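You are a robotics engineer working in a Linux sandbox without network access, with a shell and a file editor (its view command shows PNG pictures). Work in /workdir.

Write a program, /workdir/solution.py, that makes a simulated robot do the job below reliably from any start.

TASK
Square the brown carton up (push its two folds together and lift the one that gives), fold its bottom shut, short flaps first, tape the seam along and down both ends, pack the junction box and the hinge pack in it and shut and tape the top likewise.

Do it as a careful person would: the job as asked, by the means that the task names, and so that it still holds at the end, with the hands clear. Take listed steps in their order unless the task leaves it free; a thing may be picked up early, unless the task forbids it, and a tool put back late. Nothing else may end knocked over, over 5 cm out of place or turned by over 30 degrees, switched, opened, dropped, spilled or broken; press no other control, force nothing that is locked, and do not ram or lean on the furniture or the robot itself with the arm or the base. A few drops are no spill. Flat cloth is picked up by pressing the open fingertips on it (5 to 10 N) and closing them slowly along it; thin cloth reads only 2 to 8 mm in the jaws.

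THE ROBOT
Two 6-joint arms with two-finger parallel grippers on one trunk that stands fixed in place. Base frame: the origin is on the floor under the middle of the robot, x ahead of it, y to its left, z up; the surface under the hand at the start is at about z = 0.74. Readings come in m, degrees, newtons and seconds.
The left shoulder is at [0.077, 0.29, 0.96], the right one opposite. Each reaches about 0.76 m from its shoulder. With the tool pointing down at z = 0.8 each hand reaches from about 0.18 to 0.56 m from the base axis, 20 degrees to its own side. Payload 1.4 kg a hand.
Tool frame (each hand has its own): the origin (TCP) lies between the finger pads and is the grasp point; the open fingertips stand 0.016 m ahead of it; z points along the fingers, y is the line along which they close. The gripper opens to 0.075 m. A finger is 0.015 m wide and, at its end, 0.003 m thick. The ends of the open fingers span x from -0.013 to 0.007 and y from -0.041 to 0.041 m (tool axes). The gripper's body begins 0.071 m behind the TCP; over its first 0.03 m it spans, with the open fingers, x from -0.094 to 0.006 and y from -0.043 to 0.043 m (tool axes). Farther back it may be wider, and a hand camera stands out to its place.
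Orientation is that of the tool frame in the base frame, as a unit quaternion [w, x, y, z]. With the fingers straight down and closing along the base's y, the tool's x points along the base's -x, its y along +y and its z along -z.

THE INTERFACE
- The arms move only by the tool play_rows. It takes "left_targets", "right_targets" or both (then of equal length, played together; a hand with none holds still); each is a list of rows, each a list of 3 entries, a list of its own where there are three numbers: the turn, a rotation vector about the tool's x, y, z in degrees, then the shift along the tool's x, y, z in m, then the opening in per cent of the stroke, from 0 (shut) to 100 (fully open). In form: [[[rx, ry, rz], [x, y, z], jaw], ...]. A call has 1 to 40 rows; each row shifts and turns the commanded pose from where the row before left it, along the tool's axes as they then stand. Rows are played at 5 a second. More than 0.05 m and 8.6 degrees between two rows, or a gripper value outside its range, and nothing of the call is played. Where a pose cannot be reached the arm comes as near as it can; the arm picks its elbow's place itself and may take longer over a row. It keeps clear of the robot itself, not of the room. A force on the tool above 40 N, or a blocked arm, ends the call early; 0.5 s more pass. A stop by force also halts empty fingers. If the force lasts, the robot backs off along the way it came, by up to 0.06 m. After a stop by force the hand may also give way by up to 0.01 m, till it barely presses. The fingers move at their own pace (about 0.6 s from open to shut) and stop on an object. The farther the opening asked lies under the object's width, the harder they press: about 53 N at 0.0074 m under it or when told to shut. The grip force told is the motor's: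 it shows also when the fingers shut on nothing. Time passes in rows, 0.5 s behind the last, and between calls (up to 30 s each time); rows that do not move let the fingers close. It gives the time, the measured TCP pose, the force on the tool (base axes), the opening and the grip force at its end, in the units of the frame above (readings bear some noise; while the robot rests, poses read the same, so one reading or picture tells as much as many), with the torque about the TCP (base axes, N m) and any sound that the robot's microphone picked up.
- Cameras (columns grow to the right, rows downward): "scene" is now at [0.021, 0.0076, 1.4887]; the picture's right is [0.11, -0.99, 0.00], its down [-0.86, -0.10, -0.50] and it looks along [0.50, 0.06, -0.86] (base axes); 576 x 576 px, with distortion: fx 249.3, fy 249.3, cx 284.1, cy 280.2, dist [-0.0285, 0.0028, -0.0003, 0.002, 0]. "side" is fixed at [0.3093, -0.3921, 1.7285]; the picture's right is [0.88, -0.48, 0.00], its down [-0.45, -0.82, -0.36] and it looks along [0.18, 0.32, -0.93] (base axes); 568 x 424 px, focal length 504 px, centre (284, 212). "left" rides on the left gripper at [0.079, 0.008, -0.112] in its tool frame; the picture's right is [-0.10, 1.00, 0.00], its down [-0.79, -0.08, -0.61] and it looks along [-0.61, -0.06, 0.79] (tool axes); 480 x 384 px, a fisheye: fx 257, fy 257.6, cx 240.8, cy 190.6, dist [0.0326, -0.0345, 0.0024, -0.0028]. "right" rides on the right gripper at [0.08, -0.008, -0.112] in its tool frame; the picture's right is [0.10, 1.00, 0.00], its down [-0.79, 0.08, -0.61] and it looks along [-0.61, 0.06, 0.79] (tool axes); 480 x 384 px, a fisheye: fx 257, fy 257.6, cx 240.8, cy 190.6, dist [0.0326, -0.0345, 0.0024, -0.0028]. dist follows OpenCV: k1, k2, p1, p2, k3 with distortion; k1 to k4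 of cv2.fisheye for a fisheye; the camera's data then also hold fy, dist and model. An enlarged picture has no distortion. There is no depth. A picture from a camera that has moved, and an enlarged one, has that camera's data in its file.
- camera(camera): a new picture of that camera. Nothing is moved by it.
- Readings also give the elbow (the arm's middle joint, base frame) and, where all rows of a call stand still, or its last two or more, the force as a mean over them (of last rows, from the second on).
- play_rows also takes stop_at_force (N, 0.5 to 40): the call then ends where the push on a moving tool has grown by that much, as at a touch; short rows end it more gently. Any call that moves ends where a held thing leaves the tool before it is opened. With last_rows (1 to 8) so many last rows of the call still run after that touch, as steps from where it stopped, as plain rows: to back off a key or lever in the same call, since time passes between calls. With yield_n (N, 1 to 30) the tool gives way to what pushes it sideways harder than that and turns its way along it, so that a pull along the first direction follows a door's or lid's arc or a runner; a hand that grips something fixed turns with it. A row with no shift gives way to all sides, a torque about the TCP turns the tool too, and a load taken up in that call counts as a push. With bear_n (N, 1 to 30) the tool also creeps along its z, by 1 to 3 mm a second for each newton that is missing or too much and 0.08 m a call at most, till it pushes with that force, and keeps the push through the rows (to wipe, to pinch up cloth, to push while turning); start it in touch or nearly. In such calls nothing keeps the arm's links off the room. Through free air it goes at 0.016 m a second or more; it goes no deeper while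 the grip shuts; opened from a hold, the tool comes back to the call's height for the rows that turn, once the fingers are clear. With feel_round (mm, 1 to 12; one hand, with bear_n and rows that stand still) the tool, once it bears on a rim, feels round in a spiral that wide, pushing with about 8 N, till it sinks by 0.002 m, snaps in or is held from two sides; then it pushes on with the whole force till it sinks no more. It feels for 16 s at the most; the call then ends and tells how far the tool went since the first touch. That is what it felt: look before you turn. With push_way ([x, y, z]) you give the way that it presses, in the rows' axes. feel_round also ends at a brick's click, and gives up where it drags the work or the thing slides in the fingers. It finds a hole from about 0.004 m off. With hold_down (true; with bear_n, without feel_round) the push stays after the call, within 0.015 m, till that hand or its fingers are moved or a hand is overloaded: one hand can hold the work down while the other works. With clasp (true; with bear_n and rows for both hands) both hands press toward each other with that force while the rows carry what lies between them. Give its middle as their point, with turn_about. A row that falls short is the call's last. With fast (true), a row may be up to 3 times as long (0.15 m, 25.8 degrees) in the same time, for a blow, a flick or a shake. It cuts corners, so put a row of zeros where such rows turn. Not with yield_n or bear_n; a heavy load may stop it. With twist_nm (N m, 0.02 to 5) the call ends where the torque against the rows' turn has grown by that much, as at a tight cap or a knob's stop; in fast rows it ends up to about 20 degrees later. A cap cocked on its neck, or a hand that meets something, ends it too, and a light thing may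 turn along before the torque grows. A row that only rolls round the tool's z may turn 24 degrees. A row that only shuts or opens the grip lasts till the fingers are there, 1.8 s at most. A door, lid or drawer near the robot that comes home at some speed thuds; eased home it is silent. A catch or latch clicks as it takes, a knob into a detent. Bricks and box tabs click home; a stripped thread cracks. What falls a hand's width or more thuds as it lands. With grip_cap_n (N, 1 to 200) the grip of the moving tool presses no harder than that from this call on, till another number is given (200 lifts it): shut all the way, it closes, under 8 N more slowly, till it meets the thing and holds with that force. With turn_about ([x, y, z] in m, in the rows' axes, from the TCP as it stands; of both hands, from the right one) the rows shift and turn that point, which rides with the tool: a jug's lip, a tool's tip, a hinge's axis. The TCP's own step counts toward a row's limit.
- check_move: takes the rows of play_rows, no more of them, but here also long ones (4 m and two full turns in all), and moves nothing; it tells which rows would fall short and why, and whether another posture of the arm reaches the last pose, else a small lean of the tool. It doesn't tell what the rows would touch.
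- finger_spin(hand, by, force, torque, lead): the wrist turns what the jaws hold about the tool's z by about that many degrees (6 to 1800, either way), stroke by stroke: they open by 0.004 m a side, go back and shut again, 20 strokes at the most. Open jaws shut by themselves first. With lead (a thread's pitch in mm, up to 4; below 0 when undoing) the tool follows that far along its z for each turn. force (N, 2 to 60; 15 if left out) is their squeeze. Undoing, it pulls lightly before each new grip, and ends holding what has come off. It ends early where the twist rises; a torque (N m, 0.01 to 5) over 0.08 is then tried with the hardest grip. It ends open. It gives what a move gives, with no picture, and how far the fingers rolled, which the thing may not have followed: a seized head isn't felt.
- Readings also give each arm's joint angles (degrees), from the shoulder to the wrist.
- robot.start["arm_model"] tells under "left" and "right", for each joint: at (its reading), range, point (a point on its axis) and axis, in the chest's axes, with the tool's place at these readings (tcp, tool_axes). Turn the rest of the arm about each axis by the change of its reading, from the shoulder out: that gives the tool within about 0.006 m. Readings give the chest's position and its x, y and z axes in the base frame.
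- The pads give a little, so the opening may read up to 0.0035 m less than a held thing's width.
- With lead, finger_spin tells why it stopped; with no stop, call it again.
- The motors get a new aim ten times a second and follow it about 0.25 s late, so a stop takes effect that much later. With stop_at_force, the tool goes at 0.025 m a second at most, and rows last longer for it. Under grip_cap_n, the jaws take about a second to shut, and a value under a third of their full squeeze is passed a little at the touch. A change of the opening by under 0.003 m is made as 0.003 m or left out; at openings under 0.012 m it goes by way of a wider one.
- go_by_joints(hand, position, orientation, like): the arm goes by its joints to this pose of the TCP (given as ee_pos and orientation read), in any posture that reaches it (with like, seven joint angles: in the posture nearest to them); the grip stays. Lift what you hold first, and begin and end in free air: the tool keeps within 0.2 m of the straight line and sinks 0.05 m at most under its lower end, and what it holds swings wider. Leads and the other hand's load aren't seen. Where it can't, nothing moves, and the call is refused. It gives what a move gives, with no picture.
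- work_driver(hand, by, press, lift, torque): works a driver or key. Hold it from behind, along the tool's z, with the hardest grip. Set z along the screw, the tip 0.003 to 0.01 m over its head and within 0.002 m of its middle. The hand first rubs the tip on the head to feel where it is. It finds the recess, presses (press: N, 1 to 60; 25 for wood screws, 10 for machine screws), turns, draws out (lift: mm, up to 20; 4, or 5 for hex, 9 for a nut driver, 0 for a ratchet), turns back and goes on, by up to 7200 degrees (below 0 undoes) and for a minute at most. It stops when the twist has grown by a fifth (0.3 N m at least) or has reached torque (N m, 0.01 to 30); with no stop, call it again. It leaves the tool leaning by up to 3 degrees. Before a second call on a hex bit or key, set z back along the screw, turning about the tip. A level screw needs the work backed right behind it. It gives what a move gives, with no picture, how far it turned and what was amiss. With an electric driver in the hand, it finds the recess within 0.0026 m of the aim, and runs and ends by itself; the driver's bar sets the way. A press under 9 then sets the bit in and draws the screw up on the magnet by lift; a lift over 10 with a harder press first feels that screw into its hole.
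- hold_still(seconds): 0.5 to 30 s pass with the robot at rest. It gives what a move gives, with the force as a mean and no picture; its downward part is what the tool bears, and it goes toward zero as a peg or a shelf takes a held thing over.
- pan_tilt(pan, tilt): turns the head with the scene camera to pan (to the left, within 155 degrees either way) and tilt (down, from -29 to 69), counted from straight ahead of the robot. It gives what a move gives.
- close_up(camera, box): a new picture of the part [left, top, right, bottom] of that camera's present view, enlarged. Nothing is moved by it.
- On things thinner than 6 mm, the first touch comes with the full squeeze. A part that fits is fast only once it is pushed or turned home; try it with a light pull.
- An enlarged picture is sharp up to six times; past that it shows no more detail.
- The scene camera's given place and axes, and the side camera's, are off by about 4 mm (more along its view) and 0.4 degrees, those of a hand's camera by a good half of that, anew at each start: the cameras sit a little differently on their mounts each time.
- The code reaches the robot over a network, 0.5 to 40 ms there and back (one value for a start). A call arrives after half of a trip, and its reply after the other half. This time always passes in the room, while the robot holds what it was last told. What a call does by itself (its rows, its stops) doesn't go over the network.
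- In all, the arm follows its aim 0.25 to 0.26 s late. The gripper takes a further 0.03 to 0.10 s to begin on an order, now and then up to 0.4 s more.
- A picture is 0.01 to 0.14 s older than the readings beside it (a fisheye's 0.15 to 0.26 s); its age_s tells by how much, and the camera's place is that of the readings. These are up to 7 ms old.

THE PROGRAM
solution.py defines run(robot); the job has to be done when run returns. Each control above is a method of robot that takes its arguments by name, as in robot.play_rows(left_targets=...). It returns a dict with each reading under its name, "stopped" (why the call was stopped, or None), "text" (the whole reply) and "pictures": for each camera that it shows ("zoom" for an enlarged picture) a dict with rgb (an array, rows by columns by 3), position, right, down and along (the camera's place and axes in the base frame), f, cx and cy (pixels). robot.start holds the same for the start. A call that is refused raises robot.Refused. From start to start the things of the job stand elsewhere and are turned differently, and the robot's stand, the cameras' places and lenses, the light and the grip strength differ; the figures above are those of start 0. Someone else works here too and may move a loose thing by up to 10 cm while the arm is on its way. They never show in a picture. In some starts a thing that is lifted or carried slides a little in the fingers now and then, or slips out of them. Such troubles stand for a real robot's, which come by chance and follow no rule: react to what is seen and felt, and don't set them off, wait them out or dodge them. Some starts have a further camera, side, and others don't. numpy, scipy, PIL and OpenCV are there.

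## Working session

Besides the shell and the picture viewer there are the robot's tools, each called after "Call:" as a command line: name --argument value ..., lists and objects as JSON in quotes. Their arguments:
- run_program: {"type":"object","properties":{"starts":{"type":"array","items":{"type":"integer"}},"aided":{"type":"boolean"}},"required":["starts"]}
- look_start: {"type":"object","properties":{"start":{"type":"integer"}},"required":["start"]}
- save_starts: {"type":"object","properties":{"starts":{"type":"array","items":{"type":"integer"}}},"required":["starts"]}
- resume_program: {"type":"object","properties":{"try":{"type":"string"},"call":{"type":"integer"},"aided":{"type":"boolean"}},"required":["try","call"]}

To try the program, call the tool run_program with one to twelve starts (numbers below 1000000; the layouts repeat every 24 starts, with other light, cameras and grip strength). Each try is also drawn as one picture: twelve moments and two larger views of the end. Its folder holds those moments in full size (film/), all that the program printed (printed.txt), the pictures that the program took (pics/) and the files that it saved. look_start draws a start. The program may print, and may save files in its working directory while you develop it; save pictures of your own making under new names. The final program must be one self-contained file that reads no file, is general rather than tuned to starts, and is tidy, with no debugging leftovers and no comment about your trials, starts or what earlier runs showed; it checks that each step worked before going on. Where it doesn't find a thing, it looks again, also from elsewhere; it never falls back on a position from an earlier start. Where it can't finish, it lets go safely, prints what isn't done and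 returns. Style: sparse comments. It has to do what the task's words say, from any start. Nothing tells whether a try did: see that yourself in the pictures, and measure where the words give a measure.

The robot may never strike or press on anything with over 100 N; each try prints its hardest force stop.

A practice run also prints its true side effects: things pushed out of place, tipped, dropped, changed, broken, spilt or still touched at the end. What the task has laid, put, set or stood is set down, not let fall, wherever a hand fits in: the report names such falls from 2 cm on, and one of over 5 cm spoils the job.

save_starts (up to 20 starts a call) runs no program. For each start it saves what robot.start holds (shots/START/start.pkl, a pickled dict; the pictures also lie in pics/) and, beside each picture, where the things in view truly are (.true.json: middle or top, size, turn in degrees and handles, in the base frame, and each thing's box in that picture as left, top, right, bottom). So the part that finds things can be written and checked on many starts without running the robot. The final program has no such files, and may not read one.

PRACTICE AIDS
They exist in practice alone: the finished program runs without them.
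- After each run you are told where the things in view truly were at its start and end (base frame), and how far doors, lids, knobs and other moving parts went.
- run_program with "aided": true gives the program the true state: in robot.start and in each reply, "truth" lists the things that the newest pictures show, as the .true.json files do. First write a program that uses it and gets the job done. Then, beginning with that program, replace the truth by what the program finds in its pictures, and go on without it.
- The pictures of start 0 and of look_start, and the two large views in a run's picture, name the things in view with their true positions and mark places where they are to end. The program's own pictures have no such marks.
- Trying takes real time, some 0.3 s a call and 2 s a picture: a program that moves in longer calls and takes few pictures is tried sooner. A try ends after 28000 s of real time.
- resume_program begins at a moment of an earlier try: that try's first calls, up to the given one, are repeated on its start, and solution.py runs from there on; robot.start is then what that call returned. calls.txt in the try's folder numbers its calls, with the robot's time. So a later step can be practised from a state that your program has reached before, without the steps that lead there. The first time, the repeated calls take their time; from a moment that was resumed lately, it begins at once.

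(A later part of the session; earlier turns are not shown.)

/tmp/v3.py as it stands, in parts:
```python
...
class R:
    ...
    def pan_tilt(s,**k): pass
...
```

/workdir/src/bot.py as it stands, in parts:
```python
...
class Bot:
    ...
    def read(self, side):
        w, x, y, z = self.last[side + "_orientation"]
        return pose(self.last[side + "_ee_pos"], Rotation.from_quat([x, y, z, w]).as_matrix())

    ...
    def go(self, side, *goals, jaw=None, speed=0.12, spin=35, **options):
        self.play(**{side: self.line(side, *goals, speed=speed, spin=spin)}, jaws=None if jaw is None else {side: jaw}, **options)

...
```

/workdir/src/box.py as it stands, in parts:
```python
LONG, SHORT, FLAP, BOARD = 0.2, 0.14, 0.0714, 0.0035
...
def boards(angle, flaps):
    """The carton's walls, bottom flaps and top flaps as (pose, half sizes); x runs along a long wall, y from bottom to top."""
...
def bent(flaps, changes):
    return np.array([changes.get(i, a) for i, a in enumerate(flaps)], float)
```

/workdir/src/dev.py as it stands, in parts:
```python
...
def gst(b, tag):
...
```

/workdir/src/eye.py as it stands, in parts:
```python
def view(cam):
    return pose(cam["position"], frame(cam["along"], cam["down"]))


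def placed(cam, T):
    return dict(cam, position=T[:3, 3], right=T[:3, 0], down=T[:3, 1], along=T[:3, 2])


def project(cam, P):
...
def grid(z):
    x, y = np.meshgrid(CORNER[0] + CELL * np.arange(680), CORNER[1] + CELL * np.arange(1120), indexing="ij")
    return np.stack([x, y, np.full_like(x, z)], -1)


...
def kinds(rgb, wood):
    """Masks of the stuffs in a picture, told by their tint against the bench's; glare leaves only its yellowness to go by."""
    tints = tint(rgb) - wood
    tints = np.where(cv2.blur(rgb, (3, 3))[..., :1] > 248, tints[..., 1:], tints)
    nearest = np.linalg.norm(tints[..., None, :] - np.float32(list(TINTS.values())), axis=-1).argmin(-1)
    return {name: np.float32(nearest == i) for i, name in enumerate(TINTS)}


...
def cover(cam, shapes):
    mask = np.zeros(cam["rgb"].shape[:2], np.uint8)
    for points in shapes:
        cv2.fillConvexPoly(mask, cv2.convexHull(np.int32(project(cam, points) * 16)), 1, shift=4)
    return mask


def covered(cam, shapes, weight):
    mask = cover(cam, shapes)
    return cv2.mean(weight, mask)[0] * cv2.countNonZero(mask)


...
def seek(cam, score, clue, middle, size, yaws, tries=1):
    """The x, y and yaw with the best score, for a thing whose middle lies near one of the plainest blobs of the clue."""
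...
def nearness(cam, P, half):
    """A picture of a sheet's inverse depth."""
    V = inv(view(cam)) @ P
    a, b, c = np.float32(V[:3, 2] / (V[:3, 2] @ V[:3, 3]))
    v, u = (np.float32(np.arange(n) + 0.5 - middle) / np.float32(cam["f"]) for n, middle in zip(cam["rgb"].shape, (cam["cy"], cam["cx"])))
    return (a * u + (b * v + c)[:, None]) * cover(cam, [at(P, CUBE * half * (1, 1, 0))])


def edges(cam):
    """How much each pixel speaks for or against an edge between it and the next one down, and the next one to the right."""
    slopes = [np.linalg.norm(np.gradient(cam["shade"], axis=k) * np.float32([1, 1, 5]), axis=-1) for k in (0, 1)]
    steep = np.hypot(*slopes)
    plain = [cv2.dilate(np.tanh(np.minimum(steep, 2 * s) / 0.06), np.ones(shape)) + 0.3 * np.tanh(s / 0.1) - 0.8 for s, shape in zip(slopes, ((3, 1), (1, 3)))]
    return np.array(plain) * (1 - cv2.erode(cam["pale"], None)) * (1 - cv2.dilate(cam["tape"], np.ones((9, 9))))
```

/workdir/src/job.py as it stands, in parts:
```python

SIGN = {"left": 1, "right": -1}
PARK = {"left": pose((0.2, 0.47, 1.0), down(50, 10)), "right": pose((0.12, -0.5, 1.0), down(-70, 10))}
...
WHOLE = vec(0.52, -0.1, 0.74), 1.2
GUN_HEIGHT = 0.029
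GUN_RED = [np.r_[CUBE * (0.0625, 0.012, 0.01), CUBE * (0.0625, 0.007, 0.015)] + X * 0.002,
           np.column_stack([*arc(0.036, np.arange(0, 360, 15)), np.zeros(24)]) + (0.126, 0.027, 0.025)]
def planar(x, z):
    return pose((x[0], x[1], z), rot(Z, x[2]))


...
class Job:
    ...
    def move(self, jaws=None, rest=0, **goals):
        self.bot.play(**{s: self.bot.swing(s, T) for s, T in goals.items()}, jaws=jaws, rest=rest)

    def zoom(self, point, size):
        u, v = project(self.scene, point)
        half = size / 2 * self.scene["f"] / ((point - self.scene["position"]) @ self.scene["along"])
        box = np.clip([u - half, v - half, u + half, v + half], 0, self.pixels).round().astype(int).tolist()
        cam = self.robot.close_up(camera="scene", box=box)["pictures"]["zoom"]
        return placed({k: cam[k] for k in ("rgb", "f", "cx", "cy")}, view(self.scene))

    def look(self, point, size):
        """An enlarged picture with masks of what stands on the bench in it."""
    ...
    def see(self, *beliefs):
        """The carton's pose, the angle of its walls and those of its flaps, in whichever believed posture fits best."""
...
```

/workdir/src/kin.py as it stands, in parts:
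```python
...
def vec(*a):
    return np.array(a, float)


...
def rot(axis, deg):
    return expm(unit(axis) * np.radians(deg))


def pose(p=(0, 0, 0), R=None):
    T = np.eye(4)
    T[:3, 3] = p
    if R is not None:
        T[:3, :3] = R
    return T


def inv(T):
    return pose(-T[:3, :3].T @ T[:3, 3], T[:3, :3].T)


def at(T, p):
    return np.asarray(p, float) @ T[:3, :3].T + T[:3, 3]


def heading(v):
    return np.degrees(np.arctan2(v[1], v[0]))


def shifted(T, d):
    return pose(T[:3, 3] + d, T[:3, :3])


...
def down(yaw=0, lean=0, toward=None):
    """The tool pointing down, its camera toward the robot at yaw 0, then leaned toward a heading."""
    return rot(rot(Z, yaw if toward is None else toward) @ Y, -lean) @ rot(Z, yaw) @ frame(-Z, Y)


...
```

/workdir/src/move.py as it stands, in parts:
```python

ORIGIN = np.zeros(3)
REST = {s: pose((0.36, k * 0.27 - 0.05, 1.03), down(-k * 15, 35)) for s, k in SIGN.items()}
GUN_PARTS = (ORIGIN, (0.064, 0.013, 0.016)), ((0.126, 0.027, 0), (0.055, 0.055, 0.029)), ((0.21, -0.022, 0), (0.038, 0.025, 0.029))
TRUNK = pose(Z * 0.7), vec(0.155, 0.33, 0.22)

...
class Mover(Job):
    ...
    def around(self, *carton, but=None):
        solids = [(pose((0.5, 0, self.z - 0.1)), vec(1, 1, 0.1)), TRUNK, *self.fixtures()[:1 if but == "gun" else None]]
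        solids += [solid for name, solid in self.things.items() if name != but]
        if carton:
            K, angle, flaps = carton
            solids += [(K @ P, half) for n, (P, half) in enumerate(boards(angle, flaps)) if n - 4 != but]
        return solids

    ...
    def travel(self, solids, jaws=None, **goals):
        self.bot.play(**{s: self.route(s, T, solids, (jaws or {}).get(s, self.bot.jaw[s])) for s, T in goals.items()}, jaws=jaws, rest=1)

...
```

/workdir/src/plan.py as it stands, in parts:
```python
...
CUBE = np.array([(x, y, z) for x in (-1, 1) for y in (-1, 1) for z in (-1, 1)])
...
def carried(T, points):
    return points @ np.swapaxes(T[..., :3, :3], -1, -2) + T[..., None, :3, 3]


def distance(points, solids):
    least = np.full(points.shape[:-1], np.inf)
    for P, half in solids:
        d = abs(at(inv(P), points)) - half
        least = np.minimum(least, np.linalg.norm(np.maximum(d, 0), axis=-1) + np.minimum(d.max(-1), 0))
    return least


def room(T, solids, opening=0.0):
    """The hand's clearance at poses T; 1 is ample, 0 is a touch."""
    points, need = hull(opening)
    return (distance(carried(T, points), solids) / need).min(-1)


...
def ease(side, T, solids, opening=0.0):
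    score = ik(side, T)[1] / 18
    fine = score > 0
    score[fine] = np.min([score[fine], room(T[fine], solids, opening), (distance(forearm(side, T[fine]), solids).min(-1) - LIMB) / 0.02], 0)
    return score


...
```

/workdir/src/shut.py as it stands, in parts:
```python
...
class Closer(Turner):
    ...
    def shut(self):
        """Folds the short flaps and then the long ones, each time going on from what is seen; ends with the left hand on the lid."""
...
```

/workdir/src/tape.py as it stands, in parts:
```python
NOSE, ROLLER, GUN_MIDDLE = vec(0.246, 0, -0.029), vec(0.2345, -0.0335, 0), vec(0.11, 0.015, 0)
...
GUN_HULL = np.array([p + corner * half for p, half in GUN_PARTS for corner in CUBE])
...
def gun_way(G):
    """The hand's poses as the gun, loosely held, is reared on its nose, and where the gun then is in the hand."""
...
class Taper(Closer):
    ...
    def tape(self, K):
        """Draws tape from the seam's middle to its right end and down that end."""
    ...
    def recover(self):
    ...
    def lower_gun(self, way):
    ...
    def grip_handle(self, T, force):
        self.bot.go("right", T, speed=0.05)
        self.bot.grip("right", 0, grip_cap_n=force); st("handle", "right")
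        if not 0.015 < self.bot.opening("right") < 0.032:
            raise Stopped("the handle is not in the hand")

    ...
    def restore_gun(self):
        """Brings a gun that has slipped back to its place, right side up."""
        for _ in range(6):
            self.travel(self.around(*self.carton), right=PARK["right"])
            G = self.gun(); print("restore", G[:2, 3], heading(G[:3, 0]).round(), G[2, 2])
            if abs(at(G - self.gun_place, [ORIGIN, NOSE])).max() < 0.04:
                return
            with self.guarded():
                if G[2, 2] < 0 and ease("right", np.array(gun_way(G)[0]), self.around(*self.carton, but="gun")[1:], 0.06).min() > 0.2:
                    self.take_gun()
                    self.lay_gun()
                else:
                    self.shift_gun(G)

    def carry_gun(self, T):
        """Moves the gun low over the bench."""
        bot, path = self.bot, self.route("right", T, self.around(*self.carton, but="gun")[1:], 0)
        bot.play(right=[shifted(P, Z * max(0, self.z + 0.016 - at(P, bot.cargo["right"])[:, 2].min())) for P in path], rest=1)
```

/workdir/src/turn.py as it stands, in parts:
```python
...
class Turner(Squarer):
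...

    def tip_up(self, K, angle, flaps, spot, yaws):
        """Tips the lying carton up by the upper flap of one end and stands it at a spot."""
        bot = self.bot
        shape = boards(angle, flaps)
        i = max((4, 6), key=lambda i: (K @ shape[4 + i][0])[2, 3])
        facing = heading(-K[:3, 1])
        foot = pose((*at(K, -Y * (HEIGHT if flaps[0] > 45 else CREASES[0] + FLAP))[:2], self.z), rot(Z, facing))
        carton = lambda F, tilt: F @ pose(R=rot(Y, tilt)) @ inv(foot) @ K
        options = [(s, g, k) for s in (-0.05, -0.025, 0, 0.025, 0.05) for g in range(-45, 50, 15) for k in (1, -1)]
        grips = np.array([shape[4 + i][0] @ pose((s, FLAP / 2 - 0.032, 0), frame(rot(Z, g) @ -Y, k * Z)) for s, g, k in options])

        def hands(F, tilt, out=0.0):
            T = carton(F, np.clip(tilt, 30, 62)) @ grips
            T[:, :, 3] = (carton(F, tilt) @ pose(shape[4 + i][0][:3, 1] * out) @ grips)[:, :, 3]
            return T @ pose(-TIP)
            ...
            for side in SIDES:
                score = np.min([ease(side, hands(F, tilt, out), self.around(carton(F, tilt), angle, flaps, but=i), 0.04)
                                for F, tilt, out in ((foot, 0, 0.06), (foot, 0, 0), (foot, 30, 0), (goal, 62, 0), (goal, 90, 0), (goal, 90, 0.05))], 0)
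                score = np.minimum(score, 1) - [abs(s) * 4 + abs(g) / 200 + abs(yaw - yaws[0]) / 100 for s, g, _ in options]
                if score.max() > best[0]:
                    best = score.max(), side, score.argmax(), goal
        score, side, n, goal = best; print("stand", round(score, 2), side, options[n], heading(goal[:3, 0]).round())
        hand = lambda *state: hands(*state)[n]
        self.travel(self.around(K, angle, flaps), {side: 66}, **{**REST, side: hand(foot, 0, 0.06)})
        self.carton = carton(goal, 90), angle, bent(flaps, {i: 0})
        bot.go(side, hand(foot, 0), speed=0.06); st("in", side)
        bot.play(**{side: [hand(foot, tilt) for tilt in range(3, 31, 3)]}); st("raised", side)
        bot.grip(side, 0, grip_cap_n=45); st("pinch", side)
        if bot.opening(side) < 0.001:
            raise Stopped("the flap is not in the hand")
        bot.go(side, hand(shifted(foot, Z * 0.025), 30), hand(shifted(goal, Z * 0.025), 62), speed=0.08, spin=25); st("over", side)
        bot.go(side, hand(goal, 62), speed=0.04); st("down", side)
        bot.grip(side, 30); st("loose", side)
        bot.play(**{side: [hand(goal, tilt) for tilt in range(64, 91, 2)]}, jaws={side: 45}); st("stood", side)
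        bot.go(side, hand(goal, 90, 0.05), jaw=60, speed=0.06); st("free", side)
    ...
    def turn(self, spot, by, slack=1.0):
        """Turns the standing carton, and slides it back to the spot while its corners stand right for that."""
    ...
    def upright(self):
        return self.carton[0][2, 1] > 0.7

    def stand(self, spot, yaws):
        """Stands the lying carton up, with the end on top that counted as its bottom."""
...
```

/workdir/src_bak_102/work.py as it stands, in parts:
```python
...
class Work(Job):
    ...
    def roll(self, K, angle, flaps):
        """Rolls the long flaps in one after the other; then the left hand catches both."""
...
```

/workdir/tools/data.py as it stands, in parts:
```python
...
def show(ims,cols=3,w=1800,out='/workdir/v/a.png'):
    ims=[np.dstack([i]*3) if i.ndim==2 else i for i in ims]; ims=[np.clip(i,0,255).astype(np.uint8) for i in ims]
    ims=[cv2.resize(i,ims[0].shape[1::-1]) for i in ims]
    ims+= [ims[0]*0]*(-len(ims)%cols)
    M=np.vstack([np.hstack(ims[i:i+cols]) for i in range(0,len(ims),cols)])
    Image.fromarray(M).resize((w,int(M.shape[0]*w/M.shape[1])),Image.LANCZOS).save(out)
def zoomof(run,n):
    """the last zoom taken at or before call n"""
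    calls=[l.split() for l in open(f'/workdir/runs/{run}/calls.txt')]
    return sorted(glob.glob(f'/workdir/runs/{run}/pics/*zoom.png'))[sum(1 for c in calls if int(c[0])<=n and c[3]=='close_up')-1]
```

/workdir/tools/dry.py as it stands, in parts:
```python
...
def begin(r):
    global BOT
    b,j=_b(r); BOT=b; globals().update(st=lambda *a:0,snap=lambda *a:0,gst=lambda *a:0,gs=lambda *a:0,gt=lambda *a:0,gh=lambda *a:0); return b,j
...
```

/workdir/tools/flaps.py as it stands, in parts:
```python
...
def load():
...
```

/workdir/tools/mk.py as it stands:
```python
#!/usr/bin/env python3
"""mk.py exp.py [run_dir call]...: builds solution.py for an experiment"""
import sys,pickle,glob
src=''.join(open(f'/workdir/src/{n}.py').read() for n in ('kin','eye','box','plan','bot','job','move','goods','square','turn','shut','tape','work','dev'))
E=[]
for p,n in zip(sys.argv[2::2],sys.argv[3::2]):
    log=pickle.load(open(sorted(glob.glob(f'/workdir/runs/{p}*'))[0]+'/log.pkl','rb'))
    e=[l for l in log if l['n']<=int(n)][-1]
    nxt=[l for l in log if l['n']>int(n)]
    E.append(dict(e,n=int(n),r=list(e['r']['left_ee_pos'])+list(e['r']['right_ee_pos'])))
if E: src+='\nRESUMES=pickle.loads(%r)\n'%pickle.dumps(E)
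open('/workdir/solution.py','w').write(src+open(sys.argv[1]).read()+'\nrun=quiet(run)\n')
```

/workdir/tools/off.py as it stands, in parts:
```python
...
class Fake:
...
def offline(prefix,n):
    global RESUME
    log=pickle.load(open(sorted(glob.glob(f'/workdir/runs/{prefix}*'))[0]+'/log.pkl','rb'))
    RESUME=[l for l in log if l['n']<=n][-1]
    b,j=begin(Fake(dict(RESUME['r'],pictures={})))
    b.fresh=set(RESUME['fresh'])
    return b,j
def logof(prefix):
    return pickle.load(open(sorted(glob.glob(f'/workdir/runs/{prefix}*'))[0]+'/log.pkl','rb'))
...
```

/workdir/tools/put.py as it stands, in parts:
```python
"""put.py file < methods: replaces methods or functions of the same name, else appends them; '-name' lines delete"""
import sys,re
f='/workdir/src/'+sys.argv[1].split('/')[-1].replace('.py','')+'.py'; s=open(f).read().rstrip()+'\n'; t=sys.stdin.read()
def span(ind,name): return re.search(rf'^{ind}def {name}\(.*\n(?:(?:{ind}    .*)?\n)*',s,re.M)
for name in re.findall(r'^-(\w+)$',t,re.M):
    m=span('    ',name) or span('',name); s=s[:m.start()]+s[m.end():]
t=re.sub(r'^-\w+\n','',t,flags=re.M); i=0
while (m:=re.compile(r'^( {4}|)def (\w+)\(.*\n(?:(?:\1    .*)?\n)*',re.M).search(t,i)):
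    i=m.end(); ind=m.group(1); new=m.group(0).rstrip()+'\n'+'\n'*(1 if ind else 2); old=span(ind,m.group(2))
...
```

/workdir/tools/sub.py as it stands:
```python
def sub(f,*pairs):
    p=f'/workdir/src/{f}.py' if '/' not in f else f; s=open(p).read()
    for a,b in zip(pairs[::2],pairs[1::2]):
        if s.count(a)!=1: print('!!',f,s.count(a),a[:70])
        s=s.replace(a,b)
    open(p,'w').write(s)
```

View /workdir/v/a.png

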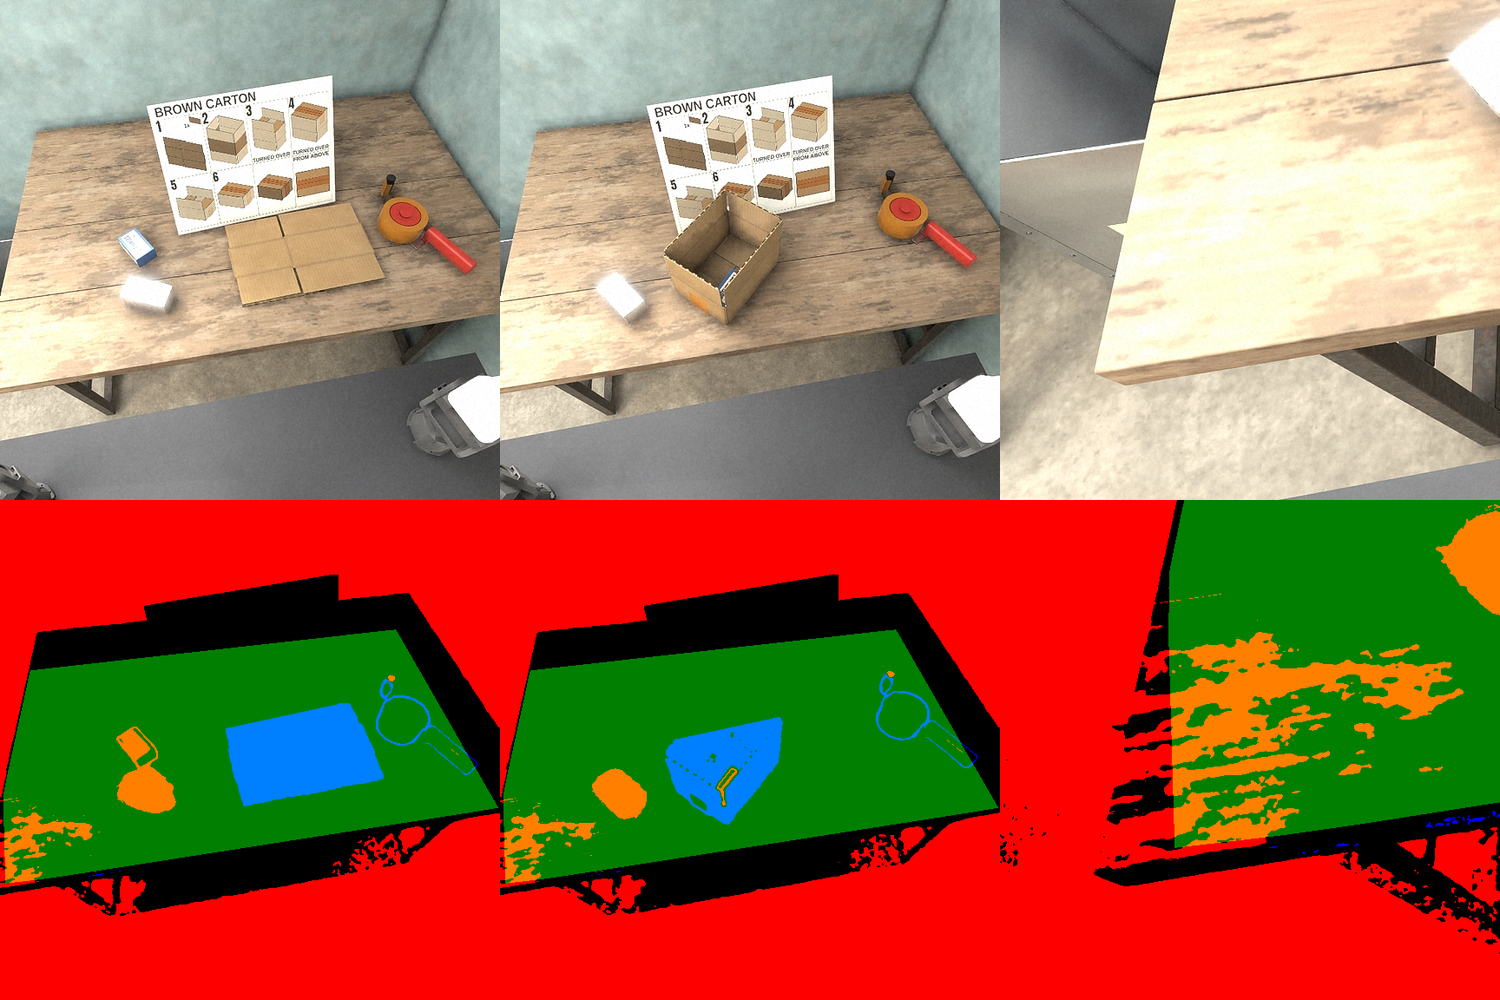

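```bash
cd /workdir && python3 - <<'E'
exec(open('tools/sub.py').read())
sub('/workdir/src/eye.py','> 248, tints[..., 1:], tints)','> 248, np.maximum(tints, tints[..., 1:]), tints)',"against the bench's; glare leaves only its yellowness to go by.","against the bench's, with an allowance for clipped red.")
sub('/workdir/src/job.py','GUN_HEIGHT = 0.029\n','GUN_POSTURES = pose(Z * 0.029), pose(Z * 0.023, rot(X, 180)), pose(Z * 0.168, rot(Y, 49.4) @ rot(X, -90))\n')
sub('/workdir/src/turn.py','{side: 66}, **{**REST','{side: 85}, **{**REST','for tilt in range(3, 31, 3)]})','for tilt in range(3, 31, 3)]}, jaws={side: 66})',
'''    def tip_up(self, K, angle, flaps, spot, yaws):
        """Tips the lying carton up by the upper flap of one end and stands it at a spot."""
        bot = self.bot
        shape = boards(angle, flaps)
        i = max((4, 6), key=lambda i: (K @ shape[4 + i][0])[2, 3])
''','''    def tip_up(self, K, angle, flaps, spot, yaws):
        """Tips the lying carton up by the upper flap of one end and stands it at a spot."""
        bot, i = self.bot, 6 if K[2, 2] > 0 else 4
        if flaps[i] < -5:
            flaps = bent(flaps, {i: self.find_flap(self.latest, K, angle, flaps, i, range(-45, 1, 3))}); print("flap", flaps[i])
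        shape = boards(angle, flaps)
''')
E
grep -n GUN_HEIGHT src/*.py
python3 tools/put.py job <<'E'
    def find_flaps(self, cam, K, angle, flaps):
        """The upper flaps' angles; a short flap under a folded long one counts as shut."""
        found = flaps.copy()
        for i in (4, 6, 5, 7) * 2:
            if i % 2:
                options = [90] if max(found[[4, 6]]) > 24 else range(0, 106, 3)
            else:
                options = [*(range(39, 52, 3) if i == 6 and found[4] > 80 else range(-33, 64, 3)), 90]
            found[i] = self.find_flap(cam, K, angle, bent(found, {i: flaps[i]}), i, options)
        return found

    def find_flap(self, cam, K, angle, flaps, i, options):
        """An upper flap's angle by the edges between the boards; near the believed one unless the picture is plainly against that."""
        (below, beside), weight = edges(cam), (cam["card"] - cam["wood"]) / 10
        sheets = [(K @ P, half + X * BOARD) for P, half in boards(angle, bent(flaps, {i: 0}))]
        P, half = sheets.pop(4 + i)
        layers = np.array([0 * weight] + [nearness(cam, *sheet) for sheet in sheets])
        front, others = layers.max(0), np.uint8(layers.argmax(0))

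        def score(a):
            faces = np.where(nearness(cam, P @ pose(-Y * FLAP / 2, rot(X, a)) @ pose(Y * FLAP / 2), half) > front, np.uint8(99), others)
            borders = below[1:][faces[1:] != faces[:-1]].sum() + beside[:, 1:][faces[:, 1:] != faces[:, :-1]].sum()
            return borders + weight[faces > 0].sum() + 40 / (1 + ((a - flaps[i]) / 15) ** 2)
        return max(options, key=score)

    def find_gun(self, cam):
        """The gun by its red handle and hub, lying on either side or standing on its roll."""
        weight, found = cam["red"] - cam["wood"] - cam["tape"] - cam["card"], []
        for posture, parts, middle in zip(GUN_POSTURES, (GUN_RED, [GUN_RED[0], GUN_RED[1] * (1, 1, -1)], GUN_RED[:1]), (0.07, 0.01, 0)):
            score = lambda x: covered(cam, [at(planar(x, self.z) @ posture, part) for part in parts], weight)
            value, x = seek(cam, score, cam["red"], at(posture, (middle, 0.012, 0)) + Z * (self.z + 0.016), 0.2, range(-180, 180, 15))
            found.append((value / max(cam["red"].sum(), 500), planar(x, self.z) @ posture))
        return max(found, key=lambda one: one[0])
E
cat > /tmp/c.py <<'E'
import sys; sys.argv+=['x']
src=open('/workdir/tools/goods.py').read(); exec(src)
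import builtins
def scores(j,cam):
    global max
    got=[]
    def spy(*a,**k):
        if len(a)==1 and isinstance(a[0],list) and len(a[0])==3 and np.shape(a[0][0][1])==(4,4): got.extend(a[0])
        return builtins.max(*a,**k)
    max=spy; r=j.find_gun(cam); max=builtins.max
    return got,r
for run in sorted(glob.glob('/workdir/runs/12[0-9]_start*')):
    run=run[14:]
    try: L=logof(run)
    except Exception: continue
    calls=[l.split() for l in open(f'/workdir/runs/{run}/calls.txt')]; zs=[int(c[0]) for c in calls if c[3]=='close_up']
    fs=sorted(glob.glob(f'/workdir/runs/{run}/pics/*zoom.png'))
    if len(fs)!=len(zs): continue
    seen=set()
    for n,f in zip(zs,fs):
        e=[l for l in L if l['n']<=n][-1]; t=e['truth'].get('red tape gun')
        if not t or 'gun_place' not in (e['job'] or {}): continue
        key=round(t['tilt']/30)
        if key in seen or e['job'].get('H') is not None or (key==0 and not run.startswith('127')): continue
        c=json.load(open(f[:-4]+'.json')); c=placed({k:c[k] for k in ('f','cx','cy')},view(e['job']['scene']))
        if np.linalg.norm(project(c,vec(*t['centre']))-288)>90 or c['f']<700: continue
        seen.add(key); RESUME=e; b,j=begin(Fake(dict(e['r'],pictures={}))); j.outline=getattr(j,'outline',vec([.3,-1,.74],[.9,-1,.74],[.9,.5,.74],[.3,.5,.74]))
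        got,r=scores(j,look(j,f))
        print(run[9:],t['tilt'],*['%.2f'%g[0] for g in got],((r[1][:3,3]-t['handles'][0])*1000).round(),round(heading(r[1][:3,0])-t['yaw']))
E
python3 /tmp/c.py
```

```text
src/job.py:142:        for up, z, middle in ((1, self.z + GUN_HEIGHT, 0.07), (-1, self.z + GUN_HEIGHT - 0.006, 0.01)):
105 175 0.44 0.92 0.48 [6. 5. 1.] -3
108 0 0.95 0.63 0.30 [ 4. -1. -4.] -1
109 0 0.96 0.32 0.33 [17.  1. -1.] 1
110 0 0.94 0.67 0.43 [ 5. -1. -7.] 0
111 0 0.96 0.61 0.32 [-9.  3. -4.] 0
112 0 0.94 0.66 0.50 [ 3.  3. -2.] 0
113 0 0.93 0.68 0.33 [3. 3. 2.] 0
115 0 0.93 0.68 0.32 [-8.  4.  2.] -1
116 0 0.96 0.59 0.33 [ 5. -2.  1.] 0
117 0 0.95 0.23 0.18 [ 5. -2. -0.] -1
118 0 0.95 0.62 0.27 [ 6. -2. -6.] 0
119 0 0.92 0.48 0.34 [ 6.  4. -4.] 0
119 90 0.76 0.76 0.86 [-3.  4. -5.] 3
```

```bash
cd /workdir && python3 tools/put.py job <<'E'
    def find_gun(self, cam):
        """The gun by its red handle and hub, lying on either side or standing on its roll."""
        weight, found = cam["red"] - cam["wood"] - cam["tape"] - cam["card"], []
        score = lambda G: covered(cam, [at(G, part * (1, 1, np.sign(G[:3, 2] @ (cam["position"] - G[:3, 3])))) for part in GUN_RED], weight)
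        for posture, middle in zip(GUN_POSTURES, (0.07, 0.01, 0)):
            value, x = seek(cam, lambda x: score(planar(x, self.z) @ posture), cam["red"], at(posture, (middle, 0.012, 0)) + Z * (self.z + 0.016), 0.2, range(-180, 180, 15))
            found.append((value / max(cam["red"].sum(), 500), planar(x, self.z) @ posture))
        return max(found, key=lambda one: one[0])
E
python3 /tmp/c.py | grep -E "^(105|119|110)"; grep -n "def down" -A6 src/kin.py; cat src/bot.py
```

```text
105 175 0.44 0.92 0.36 [6. 5. 1.] -3
110 0 0.94 0.67 0.29 [ 5. -1. -7.] 0
119 0 0.92 0.48 0.33 [ 6.  4. -4.] 0
119 90 0.76 0.76 0.49 [ 108.  -41. -150.] 127
143:def down(yaw=0, lean=0, toward=None):
144-    """The tool pointing down, its camera toward the robot at yaw 0, then leaned toward a heading."""
145-    return rot(rot(Z, yaw if toward is None else toward) @ Y, -lean) @ rot(Z, yaw) @ frame(-Z, Y)
146-
147-
148-def arc(radius, deg):
149-    return radius * np.cos(np.radians(deg)), radius * np.sin(np.radians(deg))


SIDES = ("left", "right")


def friction(q):
    weight = 0.92 * np.sin(q[1]) + 0.58 * np.cos(q[1] + q[2] - FORE_BEND) + 0.15 * np.cos(q[1:4].sum())
    return np.radians([0.28, 0.21 + abs(weight), 0.85, 1.0, 0.8, 0.8])


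class Halt(Exception):
    """The job cannot go on."""


class Stopped(Halt):
    """A move was cut short."""


def nearest(side, T):
    """T, or where a joint's limit forbids it, the fingertips in their place and the hand turned as little as may be."""
    q, margin = ik(side, T)
    if margin > 0.5:
        return T
    miss = lambda P: np.r_[at(P - T, TIP), 0.03 * logm(P[:3, :3] @ T[:3, :3].T)]
    bounds = LOW + SLIP[side] + 0.01, HIGH + SLIP[side] - 0.01
    fit = least_squares(lambda q: miss(fk(side, q)), np.clip(q, *bounds), bounds=bounds); margin < -5 and print(f"!{side[0]}{margin:.0f}", end=" ")
    if np.linalg.norm(fit.fun) > 0.015:
        raise Stopped("out of reach")
    return fk(side, fit.x)


class Bot:
    def __init__(self, robot):
        self.robot = robot
        self.last = robot.start
        self.errors = {s: np.zeros(18) for s in SIDES}
        self.cmd = {s: self.hand(s) for s in SIDES}
        self.sent = {s: self.read(s) for s in SIDES}
        self.drag = {s: np.zeros(6) for s in SIDES}
        self.jaw = {s: 100.0 for s in SIDES}
        self.load = {s: (0.0, TIP) for s in SIDES}
        self.cargo = {s: np.zeros((0, 3)) for s in SIDES}
        self.rips = 0

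    def read(self, side):
        w, x, y, z = self.last[side + "_orientation"]
        return pose(self.last[side + "_ee_pos"], Rotation.from_quat([x, y, z, w]).as_matrix())

    def hand(self, side):
        return truer(side, ik(side, self.read(side))[0], self.errors[side])

    def opening(self, side):
        return self.last[side + "_opening"]

    def force(self, side):
        return vec(*self.last.get(side + "_mean force", self.last[side + "_force"]))

    def line(self, side, *goals, speed=0.12, spin=35, start=None):
        path, A = [], self.cmd[side] if start is None else start
        for B in goals:
            n = int(np.ceil(max(np.linalg.norm(B[:3, 3] - A[:3, 3]) / (0.2 * speed),
                                np.degrees(np.linalg.norm(logm(A[:3, :3].T @ B[:3, :3]))) / (0.2 * spin), 1)))
            path += [blend(A, B, (i + 1) / n) for i in range(n)]
            A = B
        return path

    def swing(self, side, B, start=None):
        A = self.cmd[side] if start is None else start
        ends = ik(side, A)[0], ik(side, B)[0]
        path = np.array([fk(side, q) for q in np.linspace(*ends, 9)])
        steps = np.diff(path, axis=0)
        n = int(8 * max(np.linalg.norm(steps[:, :3, 3], axis=1).max() / 0.04, np.linalg.norm(steps[:, :3, :3], axis=(1, 2)).max() / 0.18))
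        return [fk(side, q) for q in np.linspace(*ends, n + 2)[1:-1]] + [B]

    def play(self, left=None, right=None, jaws=None, rest=0, **options):
        """Follows the paths, leading each joint by its friction."""
        paths = {s: [nearest(s, T) for T in p] for s, p in zip(SIDES, (left, right)) if p is not None}
        for s, value in (jaws or {}).items():
            self.jaw[s] = float(value)
            paths.setdefault(s, [self.cmd[s]])
        state = {s: (self.cmd[s], self.sent[s], self.drag[s]) for s in paths}
        rows = []
        for i in range(max(map(len, paths.values())) + rest):
            new, parts = {}, 1
            for s, (aim, sent, drag) in state.items():
                T = paths[s][min(i, len(paths[s]) - 1)]
                q = joints(s, T, self.errors[s])
                drag = np.clip(drag + (q - joints(s, aim, self.errors[s])) / 0.003, -1, 1)
                sag = levers(s, q, self.load[s][1])[:, 2] * self.load[s][0] / STIFF
                new[s] = T, fk(s, np.clip(q + sag + friction(q) * drag, LOW + 0.01, HIGH - 0.01)), drag
                D = inv(sent) @ new[s][1]
                parts = max(parts, int(np.linalg.norm(D[:3, 3]) / 0.049) + 1, int(np.linalg.norm(logm(D[:3, :3])) / 0.148) + 1)
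            rows += [{s: (blend(state[s][0], new[s][0], k / parts), blend(state[s][1], new[s][1], k / parts), new[s][2]) for s in paths}
                     for k in range(1, parts + 1)]
            state = new
        for first in range(0, len(rows), 40):
            chunk, args = rows[first:first + 40], {}
            for s in paths:
                sent = [self.sent[s]] + [row[s][1] for row in chunk]
                steps = [inv(P) @ Q for P, Q in zip(sent, sent[1:])]
                args[s + "_targets"] = [[np.degrees(logm(D[:3, :3])).tolist(), D[:3, 3].tolist(), self.jaw[s]] for D in steps]
            self.last = self.robot.play_rows(**args, **options)
            short = {s: v for s in paths for k, v in self.last.items() if s in k and "out of reach" in k}
            self.rips += len(re.findall(r"\brip", self.last["text"]))
            for s in paths:
                self.cmd[s], self.sent[s], self.drag[s] = chunk[-1][s]
            self.after()
            why = self.last["stopped"]; (why or short) and print("!! stopped", str(why or short)[:120])
            if short and (first + 40 < len(rows) or max(map(float, re.findall(r"short by ([\d.]+) m", str(short))), default=1) > 0.015):
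                why = why or "out of reach"
            for s in SIDES if why else short:
                self.reaim(s)
            if why:
                raise Stopped(why)

    def reaim(self, side):
        """A stop leaves the arm's aim unknown; this makes it the measured pose."""
        self.cmd[side], self.sent[side], self.drag[side] = self.hand(side), self.read(side), np.zeros(6)
        position, orientation, like = (list(map(float, self.last[side + key])) for key in ("_ee_pos", "_orientation", "_joint angles"))
        with suppress(self.robot.Refused):
            self.last = self.robot.go_by_joints(hand=side, position=position, orientation=orientation, like=like); self.after()

    def after(self):
        pass

    def go(self, side, *goals, jaw=None, speed=0.12, spin=35, **options):
        self.play(**{side: self.line(side, *goals, speed=speed, spin=spin)}, jaws=None if jaw is None else {side: jaw}, **options)

    def grip(self, side, jaw, **options):
        self.play(jaws={side: jaw}, rest=2, **options)

    def settle(self, rounds=2, **goals):
        for _ in range(rounds):
            self.play(**{s: self.line(s, shifted(self.cmd[s], at(T, TIP) - at(self.hand(s), TIP))) for s, T in goals.items()}, rest=1)
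```

```bash
cd /workdir && python3 tools/put.py job <<'E'
    def find_gun(self, cam):
        """The gun by its red handle and hub, lying on either side or standing on its roll."""
        weight, (handle, hub), (flat, overturned, standing), found = cam["red"] - cam["wood"] - cam["tape"] - cam["card"], GUN_RED, GUN_POSTURES, []
        for posture, middle, *parts in ((flat, 0.07, handle, hub), (overturned, 0.01, handle, hub * (1, 1, -1)), (standing, 0, handle), (standing, 0.02, handle, hub)):
            score = lambda x: covered(cam, [at(planar(x, self.z) @ posture, part) for part in parts], weight)
            value, x = seek(cam, score, cam["red"], at(posture, (middle, 0.012, 0)) + Z * (self.z + 0.016), 0.2, range(-180, 180, 15))
            found.append((value / max(cam["red"].sum(), 500), planar(x, self.z) @ posture))
        return max(found, key=lambda one: one[0])
E
python3 tools/put.py tape <<'E'
    def shift_gun(self, G):
        """Carries the gun toward its place or, if it can only be laid on its back, to where it can be turned over."""
        bot, solids = self.bot, self.around(*self.carton, but="gun")
        score, grip, place = max((self.gun_berth(G, up, solids[1:]) for up in (1, -1) if up * G[2, 2] > -0.5), key=lambda one: one[0])
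        start, end, H = G @ grip, place @ grip, inv(grip); print("shift", score.round(2), grip[:3, 2:].T.round(2), place[:3, 2:].T, heading(place[:3, 0]).round())
        self.travel(self.around(*self.carton), dict(right=80), right=start @ pose(-Z * 0.055))
        self.grip_handle(start, 200)
        bot.load["right"], bot.cargo["right"] = (3.3, at(H, GUN_MIDDLE)), at(H, GUN_HULL)
        bot.go("right", shifted(start, Z * 0.025), speed=0.05); gst(bot, "up")
        self.carry_gun(shifted(end, Z * 0.025)); gst(bot, "there")
        self.lower_gun([end, shifted(end, Z * 0.012)])

    def gun_berth(self, G, up, solids):
        """The best grip on the handle and place for laying the gun down with this side up, and their score."""
        posture, spots = GUN_POSTURES[up < 0], grid(self.z)[120:440:24, 40:560:32].reshape(-1, 3)
        places = np.array([pose(p, rot(Z, turn)) for p in spots for turn in range(0, 360, 20)]) @ posture
        if up > 0:
            places[0] = self.gun_place
            worth = 1 - np.linalg.norm(places - self.gun_place, axis=(1, 2))
        else:
            worth = np.min([ease("right", places @ inv(posture) @ T, solids, 0.06) for T in gun_way(posture)[0][::17]], 0).clip(max=0.7)
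        points = carried(places, GUN_HULL)
        x, y, _ = np.moveaxis(at(inv(self.bench), points), -1, 0)
        worth += 20 * np.min([x - 0.02, y + 1.1, distance(points, solids) - 0.03, 0 * x], (0, 2)) - np.linalg.norm(places - G, axis=(1, 2)) / 10
        grips = np.array([pose((along, 0, -0.003 * up), posture[:3, :3] @ down(flip, lean)) for along in (0.025, 0) for flip in (0, 180) for lean in range(-30, 61, 10)])
        head = [(pose(p), vec(*half)) for p, half in GUN_PARTS[1:]]
        serve = lambda P: np.min([room(grips, head, 0.06), *(ease("right", shifted(P, Z * h) @ grips, solids, 0.06) for h in (0, 0.05))], 0)
        best = np.argsort(-worth)[:40]
        score = 3 * np.minimum([serve(places[n]) for n in best], serve(G).clip(max=0.5)) + worth[best, None] + grips[:, 0, 3]
        n, grip = np.unravel_index(score.argmax(), score.shape); print("berth", up, score.max().round(2), serve(G)[grip].round(2), serve(places[best[n]])[grip].round(2))
        return score.max(), grips[grip], places[best[n]]
E
sed -i 's/len(a\[0\])==3/len(a[0])==4/' /tmp/c.py; python3 /tmp/c.py | grep -E "^(105|119|110)"
cat > /tmp/d.py <<'E'
import sys; sys.argv+=['x']
exec(open('/workdir/tools/goods.py').read())
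b,j=offline('127_start119',291)
_,G=j.find_gun(look(j,zoomof('127_start119',292))); j.G=G
solids=j.around(*j.carton,but="gun")[1:]
for d in range(0,360,45):
    G2=pose(G[:3,3]-Y*0.06*(d>0),rot(Z,d)@G[:3,:3]); print(d,round(heading(G2[:3,0])),end=' ')
    for up in (1,-1):
        s,g,p=j.gun_berth(G2,up,solids)
        if not d: print(g.round(2),p[:3,3],heading(p[:3,0]))
E
python3 /tmp/d.py
```

```text
105 175 0.44 0.92 0.48 0.38 [6. 5. 1.] -3
110 0 0.94 0.67 0.43 0.16 [ 5. -1. -7.] 0
119 0 0.92 0.48 0.34 0.19 [ 6.  4. -4.] 0
119 90 0.76 0.76 0.86 0.57 [-3.  4. -5.] 3
0 -90 berth 1 -6.82 -2.54 -0.43
[[-0.5   0.    0.87  0.02]
 [ 0.    1.    0.    0.  ]
 [-0.87  0.   -0.5  -0.  ]
 [ 0.    0.    0.    1.  ]] [ 0.2771 -0.6816  0.774 ] 9.679815603767613
berth -1 2.02 0.54 2.27
[[ 0.98 -0.    0.17  0.02]
 [ 0.    1.    0.    0.  ]
 [-0.17 -0.    0.98  0.  ]
 [ 0.    0.    0.    1.  ]] [ 0.4   -0.32   0.768] -120.00000000000001
45 -45 berth 1 -1.3 -0.71 -0.43
berth -1 2.02 1.49 1.98
90 0 berth 1 2.06 0.54 0.5
berth -1 2.02 0.77 0.77
135 45 berth 1 2.25 0.56 0.84
berth -1 2.02 0.6 1.67
180 90 berth 1 2.23 0.65 0.59
berth -1 -4.63 -1.72 1.65
225 135 berth 1 2.24 1.3 0.65
berth -1 -6.54 -2.35 0.23
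270 180 berth 1 -3.86 -1.54 0.77
berth -1 -5.82 -2.11 -1.18
315 -135 berth 1 -5.8 -2.19 -0.43
berth -1 2.0 1.1 1.46
```

```bash
cd /workdir && cat > /tmp/d.py <<'E'
import sys; sys.argv+=['x']
exec(open('/workdir/tools/goods.py').read())
b,j=offline('127_start119',291)
ims=[]
for n in (291,292,293,294,304,314):
    cam=look(j,zoomof('127_start119',n))
    s,G=j.find_gun(cam); print(n,round(s,2),G[:3,3],round(heading(G[:3,0])),G[2,2].round(1))
    im=cam['rgb'].copy(); cv2.drawContours(im,cv2.findContours(cover(cam,[at(G,GUN_RED[0])]),0,1)[0],-1,(0,255,0)); cv2.drawContours(im,cv2.findContours(np.uint8(cam['red']),0,1)[0],-1,(0,0,255)); ims.append(im)
show(ims[1:4],3,1400)
E
python3 /tmp/d.py
```

```text
291 0.85 [ 0.5855 -0.2408  0.768 ] 34 -1.0
292 0.86 [ 0.4717 -0.1962  0.913 ] -90 0.0
293 0.0 [ 0.6396 -0.5069  0.774 ] -55 1.0
294 0.86 [ 0.4718 -0.1959  0.913 ] -90 0.0
304 0.86 [ 0.4727 -0.1942  0.913 ] -93 0.0
314 0.87 [ 0.4742 -0.1913  0.913 ] -96 0.0
```

View /workdir/v/a.png

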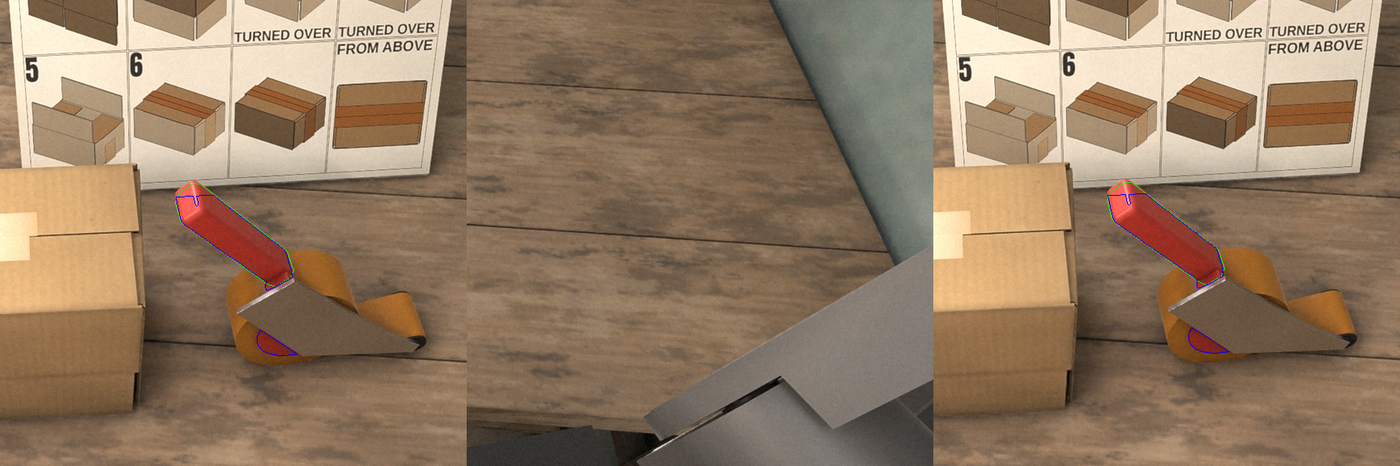

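```bash
cd /workdir && python3 - <<'E'
exec(open('tools/sub.py').read())
sub('/workdir/src/tape.py','if G[2, 2] < 0 and ease','if G[2, 2] < -0.5 and ease')
sub('/workdir/src/move.py','''GUN_PARTS = (ORIGIN, (0.064, 0.013, 0.016)), ((0.126, 0.027, 0), (0.055, 0.055, 0.029)), ((0.21, -0.022, 0), (0.038, 0.025, 0.029))
''','','ORIGIN = np.zeros(3)\n','')
sub('/workdir/src/job.py','GUN_RED = [','''GUN_PARTS = (ORIGIN, (0.064, 0.013, 0.016)), ((0.126, 0.027, 0), (0.055, 0.055, 0.029)), ((0.21, -0.022, 0), (0.038, 0.025, 0.029))
GUN_RED = [''','SIGN = {"left"','ORIGIN = np.zeros(3)\nSIGN = {"left"','''planar(x, self.z) @ posture))
        return max(found, key=lambda one: one[0])''','''planar(x, self.z) @ posture))
        roll = GUN_PARTS[1][0] + CUBE * GUN_PARTS[1][1]
        return max(found, key=lambda one: one[0] + cv2.mean(cam["tape"], cover(cam, [at(one[1], roll)]))[0] / 2)''')
E
python3 /tmp/d.py; cat > exp/e69.py <<'E'
def run(robot):
    b,j=begin(robot)
    try:
        j.see()
        if j.upright(): j.restore_gun()
        else: j.stand(j.site + X * 0.01, (-106, -98)); j.shut()
        j.see()
    except Halt as e: print('HALT',e); j.recover(); j.see()
    finally:
        robot.pan_tilt(pan=120,tilt=0)
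E
python3 tools/mk.py exp/e69.py 127_start119 286 127_start114 141
```

```text
291 0.81 [ 0.4722 -0.1948  0.913 ] -89 0.0
292 0.86 [ 0.4717 -0.1962  0.913 ] -90 0.0
293 0.0 [ 0.6396 -0.5069  0.774 ] -55 1.0
294 0.86 [ 0.4718 -0.1959  0.913 ] -90 0.0
304 0.86 [ 0.4727 -0.1942  0.913 ] -93 0.0
314 0.87 [ 0.4742 -0.1913  0.913 ] -96 0.0
```

Call:
resume_program --try "127_start119" --call 286 --aided true

```text
start 119: the program ran to its end; ended at 691 s after 93 calls; force stops 0; side effects: none; picture: runs/128_start119/film.png
truly, at the start (base frame, m): brown carton middle [0.444, -0.166, 0.751], turned -75.0 degrees; junction box middle [0.509, 0.003, 0.77], turned -160.0 degrees; brown carton inside top [0.405, -0.176, 0.823], turned -75.0 degrees; hinge pack middle [0.618, -0.035, 0.766], turned -118.0 degrees; brown carton front bottom flap middle [0.365, -0.187, 0.751], turned to 0.0 degrees (shut 90.0, open 0.0); brown carton left bottom flap middle [0.361, -0.157, 0.757], turned to 0.0 degrees (shut 90.0, open 0.0); brown carton back bottom flap middle [0.401, -0.322, 0.76], turned to 0.0 degrees (shut 90.0, open 0.0); brown carton left wall middle [0.436, -0.137, 0.757], turned to 2.0 degrees (shut 90.0, open 0.0); brown carton back wall middle [0.479, -0.301, 0.76], turned to 178.0 degrees (shut 90.0, open 0.0); brown carton left top flap middle [0.511, -0.117, 0.757], turned to 0.0 degrees (shut 90.0, open 0.0); brown carton front top flap middle [0.522, -0.145, 0.751], turned to 0.0 degrees (shut 90.0, open 0.0); brown carton back top flap middle [0.558, -0.281, 0.76], turned to 0.0 degrees (shut 90.0, open 0.0)
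truly, at the end (base frame, m): brown carton middle [0.572, -0.032, 0.866], turned 83.0 degrees; junction box middle [0.604, 0.191, 0.77], turned 168.0 degrees; brown carton inside top [0.5, -0.023, 0.905], turned 83.0 degrees; hinge pack middle [0.471, 0.279, 0.766], turned 177.0 degrees; brown carton right bottom flap middle [0.507, 0.046, 0.907], turned to 90.5 degrees (shut 90.0, open 0.0); brown carton right wall middle [0.513, 0.082, 0.866], turned to 87.2 degrees (shut 90.0, open 0.0); brown carton back bottom flap middle [0.465, -0.012, 0.911], turned to 90.3 degrees (shut 90.0, open 0.0); brown carton back wall middle [0.43, -0.008, 0.866], turned to 92.8 degrees (shut 90.0, open 0.0); brown carton left wall middle [0.488, -0.121, 0.866], turned to 87.2 degrees (shut 90.0, open 0.0); brown carton left bottom flap middle [0.494, -0.085, 0.908], turned to 90.0 degrees (shut 90.0, open 0.0); red tape gun middle [0.511, -0.187, 0.778], turned -155.0 degrees; brown carton right top flap middle [0.513, 0.081, 0.788], turned to 1.0 degrees (shut 90.0, open 0.0); brown carton front bottom flap middle [0.536, -0.027, 0.911], turned to 90.3 degrees (shut 90.0, open 0.0); brown carton left top flap middle [0.488, -0.12, 0.788], turned to 1.0 degrees (shut 90.0, open 0.0); brown carton back top flap middle [0.43, -0.008, 0.784], turned to 0.8 degrees (shut 90.0, open 0.0); brown carton front top flap middle [0.571, -0.031, 0.784], turned to 0.5 degrees (shut 90.0, open 0.0)
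truly, parts that move: brown carton front bottom flap turns from 90 (shut) to 0 (open) degrees: 0 at the start, 0 to 90.3 on the way, 90.3 at the end; brown carton left bottom flap turns from 90 (shut) to 0 (open) degrees: 0 at the start, 0 to 104.8 on the way, 90 at the end; brown carton back bottom flap turns from 90 (shut) to 0 (open) degrees: 0 at the start, -25.5 to 90.4 on the way, 90.3 at the end; brown carton left wall turns from 90 (shut) to 0 (open) degrees: 2 at the start, 2 to 135 on the way, 87.2 at the end; brown carton back wall turns from 90 (shut) to 0 (open) degrees: 178 at the start, 45 to 178 on the way, 92.8 at the end; brown carton left top flap turns from 90 (shut) to 0 (open) degrees: 0 at the start, -3.3 to 1 on the way, 1 at the end; brown carton front top flap turns from 90 (shut) to 0 (open) degrees: 0 at the start, -0.7 to 4.4 on the way, 0.5 at the end; brown carton back top flap turns from 90 (shut) to 0 (open) degrees: 0 at the start, -3.4 to 2.3 on the way, 0.8 at the end
```

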